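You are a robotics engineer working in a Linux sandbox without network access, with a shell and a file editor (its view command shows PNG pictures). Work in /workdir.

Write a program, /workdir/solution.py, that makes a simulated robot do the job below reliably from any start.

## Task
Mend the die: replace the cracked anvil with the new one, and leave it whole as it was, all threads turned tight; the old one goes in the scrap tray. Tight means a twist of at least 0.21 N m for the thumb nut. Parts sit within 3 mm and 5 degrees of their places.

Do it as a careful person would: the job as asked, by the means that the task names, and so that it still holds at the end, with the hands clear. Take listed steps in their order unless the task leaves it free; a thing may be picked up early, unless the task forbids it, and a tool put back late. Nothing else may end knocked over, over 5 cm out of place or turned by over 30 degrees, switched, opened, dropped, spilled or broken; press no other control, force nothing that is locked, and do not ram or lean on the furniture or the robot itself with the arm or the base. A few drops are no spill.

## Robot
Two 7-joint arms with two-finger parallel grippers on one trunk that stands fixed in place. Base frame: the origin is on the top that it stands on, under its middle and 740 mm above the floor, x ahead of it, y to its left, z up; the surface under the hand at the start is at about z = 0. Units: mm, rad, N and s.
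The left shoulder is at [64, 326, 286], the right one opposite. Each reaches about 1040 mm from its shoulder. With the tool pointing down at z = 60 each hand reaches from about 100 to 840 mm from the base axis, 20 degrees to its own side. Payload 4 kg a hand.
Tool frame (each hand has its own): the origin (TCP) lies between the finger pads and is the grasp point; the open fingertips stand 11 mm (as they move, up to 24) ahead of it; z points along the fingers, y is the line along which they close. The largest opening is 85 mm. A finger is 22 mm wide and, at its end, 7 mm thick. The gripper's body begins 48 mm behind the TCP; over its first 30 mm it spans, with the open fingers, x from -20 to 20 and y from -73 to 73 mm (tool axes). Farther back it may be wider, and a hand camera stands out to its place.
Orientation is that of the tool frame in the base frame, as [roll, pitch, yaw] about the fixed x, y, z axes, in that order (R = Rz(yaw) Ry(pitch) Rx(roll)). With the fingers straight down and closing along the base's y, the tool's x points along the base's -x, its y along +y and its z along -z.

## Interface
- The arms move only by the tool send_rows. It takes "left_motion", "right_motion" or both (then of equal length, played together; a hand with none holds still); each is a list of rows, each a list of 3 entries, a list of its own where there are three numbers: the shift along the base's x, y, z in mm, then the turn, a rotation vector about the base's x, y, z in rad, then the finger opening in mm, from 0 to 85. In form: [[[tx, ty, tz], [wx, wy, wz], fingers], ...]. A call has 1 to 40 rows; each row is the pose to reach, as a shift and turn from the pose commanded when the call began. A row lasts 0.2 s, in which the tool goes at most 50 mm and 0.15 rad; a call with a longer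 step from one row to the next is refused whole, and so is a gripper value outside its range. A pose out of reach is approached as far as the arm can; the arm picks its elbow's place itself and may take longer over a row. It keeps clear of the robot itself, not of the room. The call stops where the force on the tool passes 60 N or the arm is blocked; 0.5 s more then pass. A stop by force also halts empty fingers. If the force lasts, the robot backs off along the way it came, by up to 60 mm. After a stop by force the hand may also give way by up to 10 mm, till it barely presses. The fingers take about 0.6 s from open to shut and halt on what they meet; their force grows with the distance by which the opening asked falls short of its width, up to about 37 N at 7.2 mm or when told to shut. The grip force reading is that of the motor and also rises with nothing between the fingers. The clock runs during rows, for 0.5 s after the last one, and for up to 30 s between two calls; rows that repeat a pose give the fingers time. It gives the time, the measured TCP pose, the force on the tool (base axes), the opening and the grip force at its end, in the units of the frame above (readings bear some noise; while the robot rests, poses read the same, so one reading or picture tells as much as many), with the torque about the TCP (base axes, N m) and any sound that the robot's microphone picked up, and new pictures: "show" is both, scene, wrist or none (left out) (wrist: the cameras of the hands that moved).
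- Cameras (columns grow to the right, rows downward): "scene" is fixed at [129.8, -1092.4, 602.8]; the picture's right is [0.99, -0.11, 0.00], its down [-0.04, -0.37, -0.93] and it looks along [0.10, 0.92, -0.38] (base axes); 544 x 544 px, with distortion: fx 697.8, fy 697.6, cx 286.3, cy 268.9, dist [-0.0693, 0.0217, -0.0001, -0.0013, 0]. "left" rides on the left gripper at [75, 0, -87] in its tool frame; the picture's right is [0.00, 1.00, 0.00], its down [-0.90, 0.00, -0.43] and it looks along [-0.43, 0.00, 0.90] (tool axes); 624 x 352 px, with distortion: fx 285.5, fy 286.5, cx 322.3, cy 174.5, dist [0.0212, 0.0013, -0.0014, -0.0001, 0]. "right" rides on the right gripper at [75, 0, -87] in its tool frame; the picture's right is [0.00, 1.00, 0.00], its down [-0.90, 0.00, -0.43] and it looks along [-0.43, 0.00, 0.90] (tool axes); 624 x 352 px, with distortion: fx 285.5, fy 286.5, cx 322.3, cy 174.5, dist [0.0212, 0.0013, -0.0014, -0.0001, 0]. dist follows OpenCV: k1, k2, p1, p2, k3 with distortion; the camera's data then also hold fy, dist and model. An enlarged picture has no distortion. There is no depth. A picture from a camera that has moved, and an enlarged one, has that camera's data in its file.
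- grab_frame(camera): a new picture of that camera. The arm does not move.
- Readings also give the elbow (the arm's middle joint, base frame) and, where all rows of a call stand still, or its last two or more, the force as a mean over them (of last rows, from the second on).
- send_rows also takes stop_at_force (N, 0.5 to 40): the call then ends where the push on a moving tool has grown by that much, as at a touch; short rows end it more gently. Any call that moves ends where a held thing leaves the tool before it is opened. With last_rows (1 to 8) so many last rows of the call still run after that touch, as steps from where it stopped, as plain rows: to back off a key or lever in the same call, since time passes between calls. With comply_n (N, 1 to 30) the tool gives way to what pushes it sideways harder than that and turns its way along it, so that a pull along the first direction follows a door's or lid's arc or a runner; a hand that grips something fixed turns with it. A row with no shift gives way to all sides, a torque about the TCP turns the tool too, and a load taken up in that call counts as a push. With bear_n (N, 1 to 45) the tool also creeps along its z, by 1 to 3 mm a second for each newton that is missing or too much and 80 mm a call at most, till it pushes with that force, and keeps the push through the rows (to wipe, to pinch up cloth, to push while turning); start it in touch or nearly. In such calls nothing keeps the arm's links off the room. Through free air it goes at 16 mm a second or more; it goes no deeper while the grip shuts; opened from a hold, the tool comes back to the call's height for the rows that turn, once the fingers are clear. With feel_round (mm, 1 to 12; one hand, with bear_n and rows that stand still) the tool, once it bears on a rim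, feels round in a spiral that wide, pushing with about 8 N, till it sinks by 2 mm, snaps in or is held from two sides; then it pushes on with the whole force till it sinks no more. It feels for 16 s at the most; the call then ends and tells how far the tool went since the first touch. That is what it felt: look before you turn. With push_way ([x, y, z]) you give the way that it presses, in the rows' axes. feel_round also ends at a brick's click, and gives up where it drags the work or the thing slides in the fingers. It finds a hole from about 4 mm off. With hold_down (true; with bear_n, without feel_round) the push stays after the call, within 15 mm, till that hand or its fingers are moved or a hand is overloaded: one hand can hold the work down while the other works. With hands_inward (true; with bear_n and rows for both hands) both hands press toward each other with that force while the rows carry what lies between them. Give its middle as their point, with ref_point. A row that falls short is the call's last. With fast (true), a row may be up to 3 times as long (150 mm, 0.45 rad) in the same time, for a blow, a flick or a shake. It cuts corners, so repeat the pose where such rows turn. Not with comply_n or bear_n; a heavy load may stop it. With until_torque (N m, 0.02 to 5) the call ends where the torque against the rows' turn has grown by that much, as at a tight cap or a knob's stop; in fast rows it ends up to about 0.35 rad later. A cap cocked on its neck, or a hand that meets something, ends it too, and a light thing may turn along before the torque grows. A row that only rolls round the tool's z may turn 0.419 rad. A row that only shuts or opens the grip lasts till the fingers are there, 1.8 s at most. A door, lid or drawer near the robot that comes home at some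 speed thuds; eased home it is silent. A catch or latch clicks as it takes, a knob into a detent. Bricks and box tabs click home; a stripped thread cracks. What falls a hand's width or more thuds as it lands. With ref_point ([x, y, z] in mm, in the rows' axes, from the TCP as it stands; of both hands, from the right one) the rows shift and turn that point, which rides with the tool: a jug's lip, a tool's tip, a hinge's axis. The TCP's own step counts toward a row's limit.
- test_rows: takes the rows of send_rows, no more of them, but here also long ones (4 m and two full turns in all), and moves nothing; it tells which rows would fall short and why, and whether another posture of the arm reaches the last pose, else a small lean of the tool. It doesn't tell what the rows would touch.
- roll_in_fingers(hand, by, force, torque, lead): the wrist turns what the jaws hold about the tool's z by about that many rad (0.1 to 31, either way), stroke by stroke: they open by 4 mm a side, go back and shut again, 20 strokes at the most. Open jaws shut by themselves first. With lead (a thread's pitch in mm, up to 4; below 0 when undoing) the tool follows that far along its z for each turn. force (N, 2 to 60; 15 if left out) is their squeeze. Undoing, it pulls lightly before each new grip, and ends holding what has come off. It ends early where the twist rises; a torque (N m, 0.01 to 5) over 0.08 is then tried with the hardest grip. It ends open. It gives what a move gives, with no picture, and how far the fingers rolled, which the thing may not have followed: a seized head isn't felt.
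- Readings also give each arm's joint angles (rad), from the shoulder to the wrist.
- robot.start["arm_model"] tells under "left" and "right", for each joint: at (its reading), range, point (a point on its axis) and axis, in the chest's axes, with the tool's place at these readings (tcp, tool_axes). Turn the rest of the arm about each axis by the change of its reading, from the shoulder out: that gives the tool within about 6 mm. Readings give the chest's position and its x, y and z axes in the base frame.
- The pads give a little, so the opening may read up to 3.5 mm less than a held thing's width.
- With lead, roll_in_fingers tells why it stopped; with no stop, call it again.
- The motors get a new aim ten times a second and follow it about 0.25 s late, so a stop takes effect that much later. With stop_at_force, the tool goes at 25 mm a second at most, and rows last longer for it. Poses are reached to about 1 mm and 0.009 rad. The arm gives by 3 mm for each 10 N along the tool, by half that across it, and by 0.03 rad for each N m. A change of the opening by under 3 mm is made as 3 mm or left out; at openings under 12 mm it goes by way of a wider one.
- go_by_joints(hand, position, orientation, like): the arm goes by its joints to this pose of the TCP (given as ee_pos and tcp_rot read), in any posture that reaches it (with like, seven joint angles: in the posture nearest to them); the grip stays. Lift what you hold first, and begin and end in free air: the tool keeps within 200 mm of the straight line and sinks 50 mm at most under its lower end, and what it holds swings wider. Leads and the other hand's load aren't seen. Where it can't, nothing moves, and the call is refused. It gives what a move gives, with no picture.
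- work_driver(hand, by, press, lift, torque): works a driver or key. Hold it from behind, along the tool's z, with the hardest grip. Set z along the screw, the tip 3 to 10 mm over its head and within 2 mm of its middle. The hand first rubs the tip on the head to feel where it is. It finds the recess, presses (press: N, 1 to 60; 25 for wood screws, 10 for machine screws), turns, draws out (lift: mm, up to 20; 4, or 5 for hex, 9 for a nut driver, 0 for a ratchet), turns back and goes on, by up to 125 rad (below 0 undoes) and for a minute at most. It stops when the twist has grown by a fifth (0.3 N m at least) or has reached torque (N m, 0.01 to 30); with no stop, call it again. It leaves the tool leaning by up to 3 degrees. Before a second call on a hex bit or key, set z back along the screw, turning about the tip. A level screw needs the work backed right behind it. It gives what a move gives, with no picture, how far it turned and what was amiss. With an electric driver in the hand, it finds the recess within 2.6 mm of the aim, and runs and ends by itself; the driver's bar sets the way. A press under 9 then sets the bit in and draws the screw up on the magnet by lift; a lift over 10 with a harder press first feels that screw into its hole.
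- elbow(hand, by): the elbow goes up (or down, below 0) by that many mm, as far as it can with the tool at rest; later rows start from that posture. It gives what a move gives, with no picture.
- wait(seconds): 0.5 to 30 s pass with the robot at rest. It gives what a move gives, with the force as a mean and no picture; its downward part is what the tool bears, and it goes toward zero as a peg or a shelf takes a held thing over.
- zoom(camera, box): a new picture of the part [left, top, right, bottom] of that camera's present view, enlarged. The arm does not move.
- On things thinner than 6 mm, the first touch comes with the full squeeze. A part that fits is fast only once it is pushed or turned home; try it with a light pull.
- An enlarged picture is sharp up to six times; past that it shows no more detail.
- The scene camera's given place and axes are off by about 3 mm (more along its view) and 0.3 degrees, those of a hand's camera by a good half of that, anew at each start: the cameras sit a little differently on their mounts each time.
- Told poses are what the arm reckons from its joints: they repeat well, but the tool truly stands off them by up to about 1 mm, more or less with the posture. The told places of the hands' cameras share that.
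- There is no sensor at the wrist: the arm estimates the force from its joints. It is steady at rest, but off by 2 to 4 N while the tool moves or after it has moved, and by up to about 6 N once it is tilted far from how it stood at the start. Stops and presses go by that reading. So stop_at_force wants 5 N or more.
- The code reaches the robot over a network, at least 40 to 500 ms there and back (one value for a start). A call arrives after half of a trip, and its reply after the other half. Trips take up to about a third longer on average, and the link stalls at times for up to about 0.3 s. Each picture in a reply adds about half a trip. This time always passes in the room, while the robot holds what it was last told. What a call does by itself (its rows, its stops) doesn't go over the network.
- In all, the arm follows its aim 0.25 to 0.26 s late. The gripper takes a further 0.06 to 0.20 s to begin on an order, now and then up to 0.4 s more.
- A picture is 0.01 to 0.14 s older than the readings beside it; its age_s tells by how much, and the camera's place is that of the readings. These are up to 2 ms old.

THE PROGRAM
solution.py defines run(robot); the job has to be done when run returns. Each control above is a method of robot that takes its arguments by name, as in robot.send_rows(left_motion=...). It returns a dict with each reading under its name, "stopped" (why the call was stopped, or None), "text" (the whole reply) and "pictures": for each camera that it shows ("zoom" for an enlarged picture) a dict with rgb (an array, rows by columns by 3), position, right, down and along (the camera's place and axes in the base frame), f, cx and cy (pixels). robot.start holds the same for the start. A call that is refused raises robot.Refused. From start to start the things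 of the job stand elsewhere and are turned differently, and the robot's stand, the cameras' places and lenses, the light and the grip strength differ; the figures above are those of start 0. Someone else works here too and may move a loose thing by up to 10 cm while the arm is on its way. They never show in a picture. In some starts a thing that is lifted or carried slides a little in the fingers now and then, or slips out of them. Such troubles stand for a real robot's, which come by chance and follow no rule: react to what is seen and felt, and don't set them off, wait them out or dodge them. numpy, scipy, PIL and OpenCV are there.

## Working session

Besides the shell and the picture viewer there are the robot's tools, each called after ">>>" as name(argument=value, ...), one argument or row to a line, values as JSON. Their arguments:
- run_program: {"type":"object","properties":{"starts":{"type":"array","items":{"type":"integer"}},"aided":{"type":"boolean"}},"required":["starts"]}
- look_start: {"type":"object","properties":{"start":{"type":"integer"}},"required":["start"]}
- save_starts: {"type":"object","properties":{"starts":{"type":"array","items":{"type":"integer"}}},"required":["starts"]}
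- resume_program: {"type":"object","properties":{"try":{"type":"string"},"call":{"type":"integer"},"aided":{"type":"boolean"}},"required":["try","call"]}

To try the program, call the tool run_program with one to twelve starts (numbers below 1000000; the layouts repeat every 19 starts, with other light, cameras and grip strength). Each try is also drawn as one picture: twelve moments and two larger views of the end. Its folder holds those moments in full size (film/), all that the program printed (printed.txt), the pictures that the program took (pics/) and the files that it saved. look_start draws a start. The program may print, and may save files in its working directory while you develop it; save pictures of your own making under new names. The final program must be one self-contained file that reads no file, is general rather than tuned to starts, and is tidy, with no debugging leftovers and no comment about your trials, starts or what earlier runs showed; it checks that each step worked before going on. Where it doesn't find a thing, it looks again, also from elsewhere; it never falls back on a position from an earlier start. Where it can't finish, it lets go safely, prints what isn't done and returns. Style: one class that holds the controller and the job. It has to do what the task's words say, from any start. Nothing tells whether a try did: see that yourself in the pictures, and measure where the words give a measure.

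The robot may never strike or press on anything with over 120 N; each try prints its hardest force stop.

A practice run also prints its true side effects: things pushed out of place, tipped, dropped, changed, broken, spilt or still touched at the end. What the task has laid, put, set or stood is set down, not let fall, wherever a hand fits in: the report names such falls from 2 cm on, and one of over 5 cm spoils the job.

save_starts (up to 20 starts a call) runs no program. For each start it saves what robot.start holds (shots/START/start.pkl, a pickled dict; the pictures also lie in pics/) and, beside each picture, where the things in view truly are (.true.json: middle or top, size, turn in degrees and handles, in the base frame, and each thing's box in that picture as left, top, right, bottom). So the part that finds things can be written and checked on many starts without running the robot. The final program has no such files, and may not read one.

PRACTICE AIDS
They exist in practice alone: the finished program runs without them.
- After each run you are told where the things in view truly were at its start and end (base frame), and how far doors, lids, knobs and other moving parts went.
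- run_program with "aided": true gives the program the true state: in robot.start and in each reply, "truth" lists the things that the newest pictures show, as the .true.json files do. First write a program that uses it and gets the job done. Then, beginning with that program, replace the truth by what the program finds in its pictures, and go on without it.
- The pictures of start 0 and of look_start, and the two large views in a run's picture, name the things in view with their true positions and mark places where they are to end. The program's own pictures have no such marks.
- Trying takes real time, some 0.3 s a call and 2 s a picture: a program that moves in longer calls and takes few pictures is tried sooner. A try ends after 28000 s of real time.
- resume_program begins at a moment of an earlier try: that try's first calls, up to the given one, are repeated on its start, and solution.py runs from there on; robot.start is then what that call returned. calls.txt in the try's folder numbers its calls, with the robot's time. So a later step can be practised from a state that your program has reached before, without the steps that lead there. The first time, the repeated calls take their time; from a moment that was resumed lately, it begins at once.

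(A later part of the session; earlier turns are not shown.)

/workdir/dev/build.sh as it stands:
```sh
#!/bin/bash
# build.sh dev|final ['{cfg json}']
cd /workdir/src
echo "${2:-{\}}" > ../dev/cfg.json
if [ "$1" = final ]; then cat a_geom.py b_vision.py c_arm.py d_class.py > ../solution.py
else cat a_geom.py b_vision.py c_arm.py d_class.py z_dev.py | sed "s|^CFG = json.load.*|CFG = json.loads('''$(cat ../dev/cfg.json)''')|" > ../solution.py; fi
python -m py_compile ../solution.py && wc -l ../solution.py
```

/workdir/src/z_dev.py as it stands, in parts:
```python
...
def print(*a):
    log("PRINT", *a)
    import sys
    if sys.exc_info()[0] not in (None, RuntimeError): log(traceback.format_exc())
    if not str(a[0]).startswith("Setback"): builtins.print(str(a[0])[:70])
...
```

```bash
cd /workdir && dev/build.sh final && cmp solution.py dev/final_037.py && echo identical
```

```text
1834 ../solution.py
identical
```

>>> run_program(
  starts=[1224,1225,1226,1227,1228,1229,1230,1231,1232,1233,1234,1235],
  aided=false,
)

```text
start 1224: the program ran to its end; ended at 999 s after 501 calls; force stops 0; side effects: none; picture: runs/042_start1224/film.png
truly, at the start (base frame, mm): die shoe middle [601.0, 117.0, 50.0], turned 101.0 degrees; anvil middle [401.0, -83.0, 14.0], turned -114.0 degrees; stripper plate middle [601.0, 117.0, 37.0], turned 101.0 degrees; die spring middle [614.0, 56.0, 56.0], turned 101.0 degrees; die spring middle [589.0, 177.0, 56.0], turned 101.0 degrees; punch plate middle [601.0, 117.0, 71.0], turned 101.0 degrees; thumb nut middle [614.0, 56.0, 94.0], turned 101.0 degrees; thumb nut middle [589.0, 177.0, 94.0], turned 101.0 degrees; cracked anvil middle [601.0, 117.0, 29.0], turned 101.0 degrees; scrap tray inside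 top [439.0, 166.0, 4.0], turned -27.0 degrees; die leaflet middle [190.0, 51.0, 133.0], turned 97.0 degrees; scrap tray middle [439.0, 166.0, 14.0], turned -27.0 degrees; stripper rest middle [505.0, -220.0, 6.0], turned 90.0 degrees
truly, at the end (base frame, mm): die shoe middle [602.0, 117.0, 50.0], turned 101.0 degrees; anvil middle [602.0, 116.0, 30.0], turned -79.0 degrees; stripper plate middle [602.0, 116.0, 37.0], turned 101.0 degrees; die spring middle [615.0, 55.0, 56.0], turned 122.0 degrees; die spring middle [590.0, 178.0, 56.0], turned 121.0 degrees; punch plate middle [602.0, 117.0, 71.0], turned 101.0 degrees; thumb nut middle [614.0, 56.0, 94.0], turned 158.0 degrees; thumb nut middle [590.0, 177.0, 94.0], turned -43.0 degrees; cracked anvil middle [440.0, 167.0, 18.0], turned 153.0 degrees; scrap tray inside top [439.0, 166.0, 4.0], turned -27.0 degrees
The die is mended.

start 1225: the program ran to its end; ended at 1061 s after 582 calls; force stops 0; side effects: none; picture: runs/042_start1225/film.png
truly, at the start (base frame, mm): die shoe middle [311.0, 91.0, 50.0], turned -69.0 degrees; anvil middle [162.0, -1.0, 14.0], turned -56.0 degrees; stripper plate middle [311.0, 91.0, 37.0], turned -69.0 degrees; die spring middle [288.0, 149.0, 56.0], turned -69.0 degrees; die spring middle [333.0, 33.0, 56.0], turned -69.0 degrees; punch plate middle [311.0, 91.0, 71.0], turned -69.0 degrees; thumb nut middle [288.0, 149.0, 94.0], turned -69.0 degrees; thumb nut middle [333.0, 33.0, 94.0], turned -69.0 degrees; cracked anvil middle [311.0, 91.0, 29.0], turned -69.0 degrees; scrap tray inside top [235.0, -175.0, 4.0], turned 41.0 degrees; die leaflet middle [581.0, 42.0, 133.0], turned -108.0 degrees; scrap tray middle [235.0, -175.0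, 14.0], turned 41.0 degrees; card block middle [370.0, 450.0, 7.0], turned -178.0 degrees; stripper rest middle [195.0, 270.0, 6.0], turned -90.0 degrees
truly, at the end (base frame, mm): die shoe middle [311.0, 91.0, 50.0], turned -69.0 degrees; anvil middle [311.0, 91.0, 29.0], turned -69.0 degrees; stripper plate middle [311.0, 91.0, 37.0], turned -69.0 degrees; die spring middle [288.0, 149.0, 56.0], turned -23.0 degrees; die spring middle [333.0, 33.0, 56.0], turned -65.0 degrees; punch plate middle [311.0, 91.0, 71.0], turned -69.0 degrees; thumb nut middle [288.0, 149.0, 94.0], turned 108.0 degrees; thumb nut middle [333.0, 33.0, 94.0], turned -11.0 degrees; cracked anvil middle [237.0, -174.0, 18.0], turned -139.0 degrees; scrap tray inside top [235.0, -175.0, 4.0], turned 41.0 degrees; card block middle [370.0, 450.0, 7.0], turned -178.0 degrees; alcohol dispenser middle [530.0, 670.0, 46.0], turned 176.0 degrees
Setback: the spring 2 is not where it was.
Setback: the new anvil is not where it was.
The die is mended.

start 1226: the program ran to its end; ended at 1050 s after 562 calls; force stops 0; side effects: none; picture: runs/042_start1226/film.png
truly, at the start (base frame, mm): die shoe middle [228.0, 95.0, 50.0], turned -81.0 degrees; anvil middle [91.0, 11.0, 14.0], turned 18.0 degrees; stripper plate middle [228.0, 95.0, 37.0], turned -81.0 degrees; die spring middle [218.0, 156.0, 56.0], turned -81.0 degrees; die spring middle [238.0, 34.0, 56.0], turned -81.0 degrees; punch plate middle [228.0, 95.0, 71.0], turned -81.0 degrees; thumb nut middle [218.0, 156.0, 94.0], turned -81.0 degrees; thumb nut middle [238.0, 34.0, 94.0], turned -81.0 degrees; cracked anvil middle [228.0, 95.0, 29.0], turned -81.0 degrees; scrap tray inside top [106.0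, -159.0, 4.0], turned 67.0 degrees; die leaflet middle [499.0, 122.0, 133.0], turned -99.0 degrees
truly, at the end (base frame, mm): die shoe middle [229.0, 95.0, 50.0], turned -81.0 degrees; anvil middle [229.0, 95.0, 30.0], turned -80.0 degrees; stripper plate middle [229.0, 95.0, 37.0], turned -81.0 degrees; die spring middle [219.0, 157.0, 56.0], turned -71.0 degrees; die spring middle [239.0, 34.0, 56.0], turned -57.0 degrees; punch plate middle [229.0, 94.0, 71.0], turned -81.0 degrees; thumb nut middle [219.0, 156.0, 94.0], turned 127.0 degrees; thumb nut middle [239.0, 34.0, 94.0], turned -14.0 degrees; cracked anvil middle [106.0, -156.0, 18.0], turned -113.0 degrees; scrap tray inside top [106.0, -159.0, 4.0], turned 67.0 degrees; card block middle [320.0, 500.0, 7.0], turned -178.0 degrees
Setback: the spring 1 slipped out of the fingers.
The die is mended.

start 1227: the program ran to its end; ended at 1059 s after 509 calls; force stops 0; side effects: none; picture: runs/042_start1227/film.png
truly, at the start (base frame, mm): die shoe middle [510.0, 95.0, 50.0], turned -101.0 degrees; anvil middle [392.0, 80.0, 14.0], turned -43.0 degrees; stripper plate middle [510.0, 95.0, 37.0], turned -101.0 degrees; die spring middle [521.0, 156.0, 56.0], turned -101.0 degrees; die spring middle [498.0, 34.0, 56.0], turned -101.0 degrees; punch plate middle [510.0, 95.0, 71.0], turned -101.0 degrees; thumb nut middle [521.0, 156.0, 94.0], turned -101.0 degrees; thumb nut middle [498.0, 34.0, 94.0], turned -101.0 degrees; cracked anvil middle [510.0, 95.0, 29.0], turned -101.0 degrees; scrap tray inside top [179.0, 121.0, 4.0], turned 140.0 degrees; die leaflet middle [570.0, -222.0, 133.0], turned -170.0 degrees; stripper rest middle [670.0, 105.0, 6.0], turned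 -180.0 degrees; scrap tray middle [179.0, 121.0, 14.0], turned 140.0 degrees
truly, at the end (base frame, mm): die shoe middle [510.0, 95.0, 50.0], turned -101.0 degrees; anvil middle [510.0, 95.0, 30.0], turned -101.0 degrees; stripper plate middle [510.0, 95.0, 37.0], turned -101.0 degrees; die spring middle [522.0, 156.0, 56.0], turned -78.0 degrees; die spring middle [498.0, 33.0, 56.0], turned -82.0 degrees; punch plate middle [510.0, 95.0, 71.0], turned -101.0 degrees; thumb nut middle [522.0, 156.0, 94.0], turned -21.0 degrees; thumb nut middle [498.0, 34.0, 94.0], turned 135.0 degrees; cracked anvil middle [180.0, 117.0, 18.0], turned -62.0 degrees; scrap tray inside top [179.0, 121.0, 4.0], turned 140.0 degrees
The die is mended.

start 1228: the program ran to its end; ended at 924 s after 500 calls; force stops 0; side effects: none; picture: runs/042_start1228/film.png
truly, at the start (base frame, mm): die shoe middle [418.0, -200.0, 50.0], turned 49.0 degrees; anvil middle [650.0, -34.0, 14.0], turned 15.0 degrees; stripper plate middle [418.0, -200.0, 37.0], turned 49.0 degrees; die spring middle [377.0, -247.0, 56.0], turned 49.0 degrees; die spring middle [459.0, -154.0, 56.0], turned 49.0 degrees; punch plate middle [418.0, -200.0, 71.0], turned 49.0 degrees; thumb nut middle [377.0, -247.0, 94.0], turned 49.0 degrees; thumb nut middle [459.0, -154.0, 94.0], turned 49.0 degrees; cracked anvil middle [418.0, -200.0, 29.0], turned 49.0 degrees; scrap tray inside top [385.0, 28.0, 4.0], turned 57.0 degrees; scrap tray middle [385.0, 28.0, 14.0], turned 57.0 degrees; stripper rest middle [455.0, -370.0, 6.0], turned 90.0 degrees; card block middle [280.0, -550.0, 7.0], turned 2.0 degrees; die leaflet middle [177.0, -52.0, 133.0], turned 86.0 degrees
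truly, at the end (base frame, mm): die shoe middle [418.0, -200.0, 50.0], turned 49.0 degrees; anvil middle [418.0, -200.0, 29.0], turned 49.0 degrees; stripper plate middle [418.0, -200.0, 37.0], turned 49.0 degrees; die spring middle [377.0, -247.0, 56.0], turned 74.0 degrees; die spring middle [459.0, -153.0, 56.0], turned 27.0 degrees; punch plate middle [418.0, -200.0, 71.0], turned 49.0 degrees; thumb nut middle [377.0, -247.0, 94.0], turned -111.0 degrees; thumb nut middle [459.0, -153.0, 94.0], turned 103.0 degrees; cracked anvil middle [391.0, 35.0, 18.0], turned 57.0 degrees; scrap tray inside top [385.0, 28.0, 4.0], turned 57.0 degrees
The die is mended.

start 1229: the program ran to its end; ended at 986 s after 522 calls; force stops 0; side effects: none; picture: runs/042_start1229/film.png
truly, at the start (base frame, mm): die shoe middle [608.0, -235.0, 50.0], turned 76.0 degrees; anvil middle [789.0, -113.0, 14.0], turned 178.0 degrees; stripper plate middle [608.0, -235.0, 37.0], turned 76.0 degrees; die spring middle [593.0, -295.0, 56.0], turned 76.0 degrees; die spring middle [623.0, -174.0, 56.0], turned 76.0 degrees; punch plate middle [608.0, -235.0, 71.0], turned 76.0 degrees; thumb nut middle [593.0, -295.0, 94.0], turned 76.0 degrees; thumb nut middle [623.0, -174.0, 94.0], turned 76.0 degrees; cracked anvil middle [608.0, -235.0, 29.0], turned 76.0 degrees; scrap tray inside top [946.0, -59.0, 4.0], turned 34.0 degrees; stripper rest middle [430.0, -105.0, 6.0], turned 0.0 degrees; die leaflet middle [650.0, 235.0, 133.0], turned -11.0 degrees; card block middle [250.0, 70.0, 7.0], turned -88.0 degrees
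truly, at the end (base frame, mm): die shoe middle [608.0, -234.0, 50.0], turned 76.0 degrees; anvil middle [608.0, -234.0, 30.0], turned -104.0 degrees; stripper plate middle [608.0, -234.0, 37.0], turned 76.0 degrees; die spring middle [593.0, -295.0, 56.0], turned 78.0 degrees; die spring middle [623.0, -174.0, 56.0], turned 54.0 degrees; punch plate middle [608.0, -234.0, 71.0], turned 77.0 degrees; thumb nut middle [593.0, -295.0, 94.0], turned -67.0 degrees; thumb nut middle [623.0, -174.0, 94.0], turned 128.0 degrees; cracked anvil middle [950.0, -58.0, 18.0], turned 12.0 degrees; scrap tray inside top [946.0, -59.0, 4.0], turned 34.0 degrees
The die is mended.

start 1230: the program ran to its end; ended at 938 s after 501 calls; force stops 0; side effects: none; picture: runs/042_start1230/film.png
truly, at the start (base frame, mm): die shoe middle [295.0, -59.0, 50.0], turned 93.0 degrees; anvil middle [463.0, -196.0, 14.0], turned 131.0 degrees; stripper plate middle [295.0, -59.0, 37.0], turned 93.0 degrees; die spring middle [298.0, -121.0, 56.0], turned 93.0 degrees; die spring middle [292.0, 3.0, 56.0], turned 93.0 degrees; punch plate middle [295.0, -59.0, 71.0], turned 93.0 degrees; thumb nut middle [298.0, -121.0, 94.0], turned 93.0 degrees; thumb nut middle [292.0, 3.0, 94.0], turned 93.0 degrees; cracked anvil middle [295.0, -59.0, 29.0], turned 93.0 degrees; scrap tray inside top [538.0, 31.0, 4.0], turned 29.0 degrees; die leaflet middle [223.0, 183.0, 133.0], turned 46.0 degrees; scrap tray middle [538.0, 31.0, 14.0], turned 29.0 degrees
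truly, at the end (base frame, mm): die shoe middle [295.0, -59.0, 50.0], turned 93.0 degrees; anvil middle [295.0, -59.0, 30.0], turned 92.0 degrees; stripper plate middle [295.0, -59.0, 37.0], turned 93.0 degrees; die spring middle [298.0, -121.0, 56.0], turned 89.0 degrees; die spring middle [292.0, 4.0, 56.0], turned 86.0 degrees; punch plate middle [296.0, -59.0, 71.0], turned 93.0 degrees; thumb nut middle [298.0, -121.0, 94.0], turned -180.0 degrees; thumb nut middle [292.0, 3.0, 94.0], turned -38.0 degrees; cracked anvil middle [539.0, 31.0, 18.0], turned 141.0 degrees; scrap tray inside top [538.0, 31.0, 4.0], turned 29.0 degrees
The die is mended.

start 1231: the program ran to its end; ended at 940 s after 501 calls; force stops 0; side effects: none; picture: runs/042_start1231/film.png
truly, at the start (base frame, mm): die shoe middle [558.0, -17.0, 50.0], turned 107.0 degrees; anvil middle [422.0, 169.0, 14.0], turned -119.0 degrees; stripper plate middle [558.0, -17.0, 37.0], turned 107.0 degrees; die spring middle [577.0, -76.0, 56.0], turned 107.0 degrees; die spring middle [540.0, 42.0, 56.0], turned 107.0 degrees; punch plate middle [558.0, -17.0, 71.0], turned 107.0 degrees; thumb nut middle [577.0, -76.0, 94.0], turned 107.0 degrees; thumb nut middle [540.0, 42.0, 94.0], turned 107.0 degrees; cracked anvil middle [558.0, -17.0, 29.0], turned 107.0 degrees; scrap tray inside top [560.0, 286.0, 4.0], turned 98.0 degrees; die leaflet middle [292.0, -96.0, 133.0], turned 89.0 degrees; scrap tray middle [560.0, 286.0, 14.0], turned 98.0 degrees; stripper rest middle [505.0, -220.0, 6.0], turned 90.0 degrees; card block middle [330.0, -400.0, 7.0], turned 2.0 degrees
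truly, at the end (base frame, mm): die shoe middle [558.0, -17.0, 50.0], turned 107.0 degrees; anvil middle [559.0, -17.0, 30.0], turned -73.0 degrees; stripper plate middle [558.0, -17.0, 37.0], turned 107.0 degrees; die spring middle [577.0, -76.0, 56.0], turned 107.0 degrees; die spring middle [540.0, 43.0, 56.0], turned 108.0 degrees; punch plate middle [559.0, -16.0, 71.0], turned 107.0 degrees; thumb nut middle [577.0, -76.0, 94.0], turned -166.0 degrees; thumb nut middle [540.0, 42.0, 94.0], turned -46.0 degrees; cracked anvil middle [558.0, 284.0, 18.0], turned 53.0 degrees; scrap tray inside top [560.0, 286.0, 4.0], turned 98.0 degrees
The die is mended.

start 1232: the program ran to its end; ended at 1057 s after 542 calls; force stops 0; side effects: none; picture: runs/042_start1232/film.png
truly, at the start (base frame, mm): die shoe middle [572.0, -116.0, 50.0], turned -71.0 degrees; anvil middle [728.0, -190.0, 14.0], turned -66.0 degrees; stripper plate middle [572.0, -116.0, 37.0], turned -71.0 degrees; die spring middle [551.0, -58.0, 56.0], turned -71.0 degrees; die spring middle [592.0, -175.0, 56.0], turned -71.0 degrees; punch plate middle [572.0, -116.0, 71.0], turned -71.0 degrees; thumb nut middle [551.0, -58.0, 94.0], turned -71.0 degrees; thumb nut middle [592.0, -175.0, 94.0], turned -71.0 degrees; cracked anvil middle [572.0, -116.0, 29.0], turned -71.0 degrees; scrap tray inside top [912.0, -155.0, 4.0], turned 93.0 degrees; card block middle [250.0, 70.0, 7.0], turned -88.0 degrees; die leaflet middle [603.0, 225.0, 133.0], turned -19.0 degrees; stripper rest middle [430.0, -105.0, 6.0], turned 0.0 degrees
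truly, at the end (base frame, mm): die shoe middle [572.0, -116.0, 50.0], turned -71.0 degrees; anvil middle [572.0, -117.0, 29.0], turned -71.0 degrees; stripper plate middle [572.0, -116.0, 37.0], turned -71.0 degrees; die spring middle [552.0, -57.0, 56.0], turned -93.0 degrees; die spring middle [593.0, -175.0, 56.0], turned -94.0 degrees; punch plate middle [572.0, -116.0, 71.0], turned -71.0 degrees; thumb nut middle [552.0, -58.0, 94.0], turned 83.0 degrees; thumb nut middle [592.0, -175.0, 94.0], turned -6.0 degrees; cracked anvil middle [907.0, -155.0, 18.0], turned 3.0 degrees; scrap tray inside top [912.0, -155.0, 4.0], turned 93.0 degrees
Setback: the thumb nut 2 is not where it was.
The die is mended.

start 1233: the program ran to its end; ended at 1216 s after 523 calls; force stops 0; side effects: none; picture: runs/042_start1233/film.png
truly, at the start (base frame, mm): die shoe middle [632.0, 7.0, 50.0], turned 24.0 degrees; anvil middle [712.0, -249.0, 14.0], turned 135.0 degrees; stripper plate middle [632.0, 7.0, 37.0], turned 24.0 degrees; die spring middle [575.0, -18.0, 56.0], turned 24.0 degrees; die spring middle [689.0, 32.0, 56.0], turned 24.0 degrees; punch plate middle [632.0, 7.0, 71.0], turned 24.0 degrees; thumb nut middle [575.0, -18.0, 94.0], turned 24.0 degrees; thumb nut middle [689.0, 32.0, 94.0], turned 24.0 degrees; cracked anvil middle [632.0, 7.0, 29.0], turned 24.0 degrees; scrap tray inside top [856.0, -134.0, 4.0], turned -118.0 degrees; die leaflet middle [705.0, 251.0, 133.0], turned 3.0 degrees; stripper rest middle [430.0, -105.0, 6.0], turned 0.0 degrees; card block middle [250.0, 70.0, 7.0], turned -88.0 degrees
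truly, at the end (base frame, mm): die shoe middle [632.0, 7.0, 50.0], turned 24.0 degrees; anvil middle [633.0, 7.0, 30.0], turned -156.0 degrees; stripper plate middle [633.0, 7.0, 37.0], turned 24.0 degrees; die spring middle [576.0, -18.0, 56.0], turned 0.0 degrees; die spring middle [689.0, 33.0, 56.0], turned 29.0 degrees; punch plate middle [633.0, 7.0, 71.0], turned 24.0 degrees; thumb nut middle [576.0, -18.0, 94.0], turned -113.0 degrees; thumb nut middle [689.0, 32.0, 94.0], turned 59.0 degrees; cracked anvil middle [848.0, -130.0, 18.0], turned -25.0 degrees; scrap tray inside top [856.0, -134.0, 4.0], turned -118.0 degrees
The die is mended.

start 1234: the program ran to its end; ended at 1024 s after 501 calls; force stops 0; side effects: none; picture: runs/042_start1234/film.png
truly, at the start (base frame, mm): die shoe middle [418.0, -82.0, 50.0], turned 125.0 degrees; anvil middle [627.0, -48.0, 14.0], turned -54.0 degrees; stripper plate middle [418.0, -82.0, 37.0], turned 125.0 degrees; die spring middle [454.0, -133.0, 56.0], turned 125.0 degrees; die spring middle [383.0, -31.0, 56.0], turned 125.0 degrees; punch plate middle [418.0, -82.0, 71.0], turned 125.0 degrees; thumb nut middle [454.0, -133.0, 94.0], turned 125.0 degrees; thumb nut middle [383.0, -31.0, 94.0], turned 125.0 degrees; cracked anvil middle [418.0, -82.0, 29.0], turned 125.0 degrees; scrap tray inside top [546.0, 138.0, 4.0], turned 88.0 degrees; stripper rest middle [505.0, -270.0, 6.0], turned 90.0 degrees; scrap tray middle [546.0, 138.0, 14.0], turned 88.0 degrees; card block middle [330.0, -450.0, 7.0], turned 2.0 degrees; die leaflet middle [203.0, -34.0, 133.0], turned 88.0 degrees
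truly, at the end (base frame, mm): die shoe middle [418.0, -82.0, 50.0], turned 125.0 degrees; anvil middle [419.0, -82.0, 30.0], turned -55.0 degrees; stripper plate middle [419.0, -82.0, 37.0], turned 125.0 degrees; die spring middle [455.0, -133.0, 56.0], turned 125.0 degrees; die spring middle [382.0, -31.0, 56.0], turned 125.0 degrees; punch plate middle [419.0, -82.0, 71.0], turned 125.0 degrees; thumb nut middle [454.0, -133.0, 94.0], turned -147.0 degrees; thumb nut middle [383.0, -31.0, 94.0], turned -45.0 degrees; cracked anvil middle [547.0, 140.0, 18.0], turned -137.0 degrees; scrap tray inside top [546.0, 138.0, 4.0], turned 88.0 degrees; card block middle [330.0, -450.0, 7.0], turned 2.0 degrees
The die is mended.

start 1235: the program ran to its end; ended at 1094 s after 578 calls; force stops 0; side effects: none; picture: runs/042_start1235/film.png
truly, at the start (base frame, mm): die shoe middle [253.0, 86.0, 50.0], turned -118.0 degrees; anvil middle [104.0, -27.0, 14.0], turned 45.0 degrees; stripper plate middle [253.0, 86.0, 37.0], turned -118.0 degrees; die spring middle [282.0, 141.0, 56.0], turned -118.0 degrees; die spring middle [224.0, 32.0, 56.0], turned -118.0 degrees; punch plate middle [253.0, 86.0, 71.0], turned -118.0 degrees; thumb nut middle [282.0, 141.0, 94.0], turned -118.0 degrees; thumb nut middle [224.0, 32.0, 94.0], turned -118.0 degrees; cracked anvil middle [253.0, 86.0, 29.0], turned -118.0 degrees; scrap tray inside top [310.0, -168.0, 4.0], turned -150.0 degrees; die leaflet middle [551.0, -49.0, 133.0], turned -80.0 degrees; scrap tray middle [310.0, -168.0, 14.0], turned -150.0 degrees; card block middle [370.0, 450.0, 7.0], turned -178.0 degrees; stripper rest middle [195.0, 270.0, 6.0], turned -90.0 degrees
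truly, at the end (base frame, mm): die shoe middle [253.0, 86.0, 50.0], turned -118.0 degrees; anvil middle [253.0, 87.0, 30.0], turned 62.0 degrees; stripper plate middle [253.0, 86.0, 37.0], turned -118.0 degrees; die spring middle [283.0, 141.0, 56.0], turned -141.0 degrees; die spring middle [223.0, 31.0, 56.0], turned -119.0 degrees; punch plate middle [253.0, 87.0, 71.0], turned -119.0 degrees; thumb nut middle [282.0, 141.0, 94.0], turned -9.0 degrees; thumb nut middle [224.0, 32.0, 94.0], turned 115.0 degrees; cracked anvil middle [309.0, -167.0, 18.0], turned -150.0 degrees; scrap tray inside top [310.0, -168.0, 4.0], turned -150.0 degrees; card block middle [370.0, 450.0, 7.0], turned -178.0 degrees; alcohol dispenser middle [530.0, 670.0, 46.0], turned 176.0 degrees
Setback: the stripper plate is not where it was.
The die is mended.
```

```bash
cd /workdir
cmp solution.py runs/042_start1235/solution.py && cmp solution.py runs/037_start200/solution.py && echo "same as tested"
python - <<'E'
import ast, re, glob
src=open('/workdir/solution.py').read(); t=ast.parse(src)
names=[n.name for n in ast.walk(t) if isinstance(n,(ast.FunctionDef,ast.ClassDef))]
names+=[x.id for n in t.body if isinstance(n,ast.Assign) for tg in n.targets for x in ast.walk(tg) if isinstance(x,ast.Name)]
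names+=[(a.asname or a.name) for n in t.body if isinstance(n,(ast.Import,ast.ImportFrom)) for a in n.names]
print("unused:",[n for n in set(names) if len(re.findall(r'\b'+n+r'\b',src))<2])
print("classes:",[n.name for n in t.body if isinstance(n,ast.ClassDef)])
print("file/aid use:",re.findall(r'\bopen\(|pickle|imwrite|imread|truth|json',src))
P={f.split('/')[-2]:open(f).read() for r in ('037','038','042') for f in glob.glob(f'/workdir/runs/{r}_*/printed.txt')}
print(len(P),"tries; mended",sum('is mended' in p for p in P.values()))
for k in ('slipped','not where it was','Setback'):
    print(k,sum(p.count(k) for p in P.values()),'times in',sum(k in p for p in P.values()),'tries')
E
```

```text
same as tested
unused: ['__init__']
classes: ['DieMender']
file/aid use: []
36 tries; mended 36
slipped 9 times in 8 tries
not where it was 8 times in 7 tries
Setback 17 times in 14 tries
```

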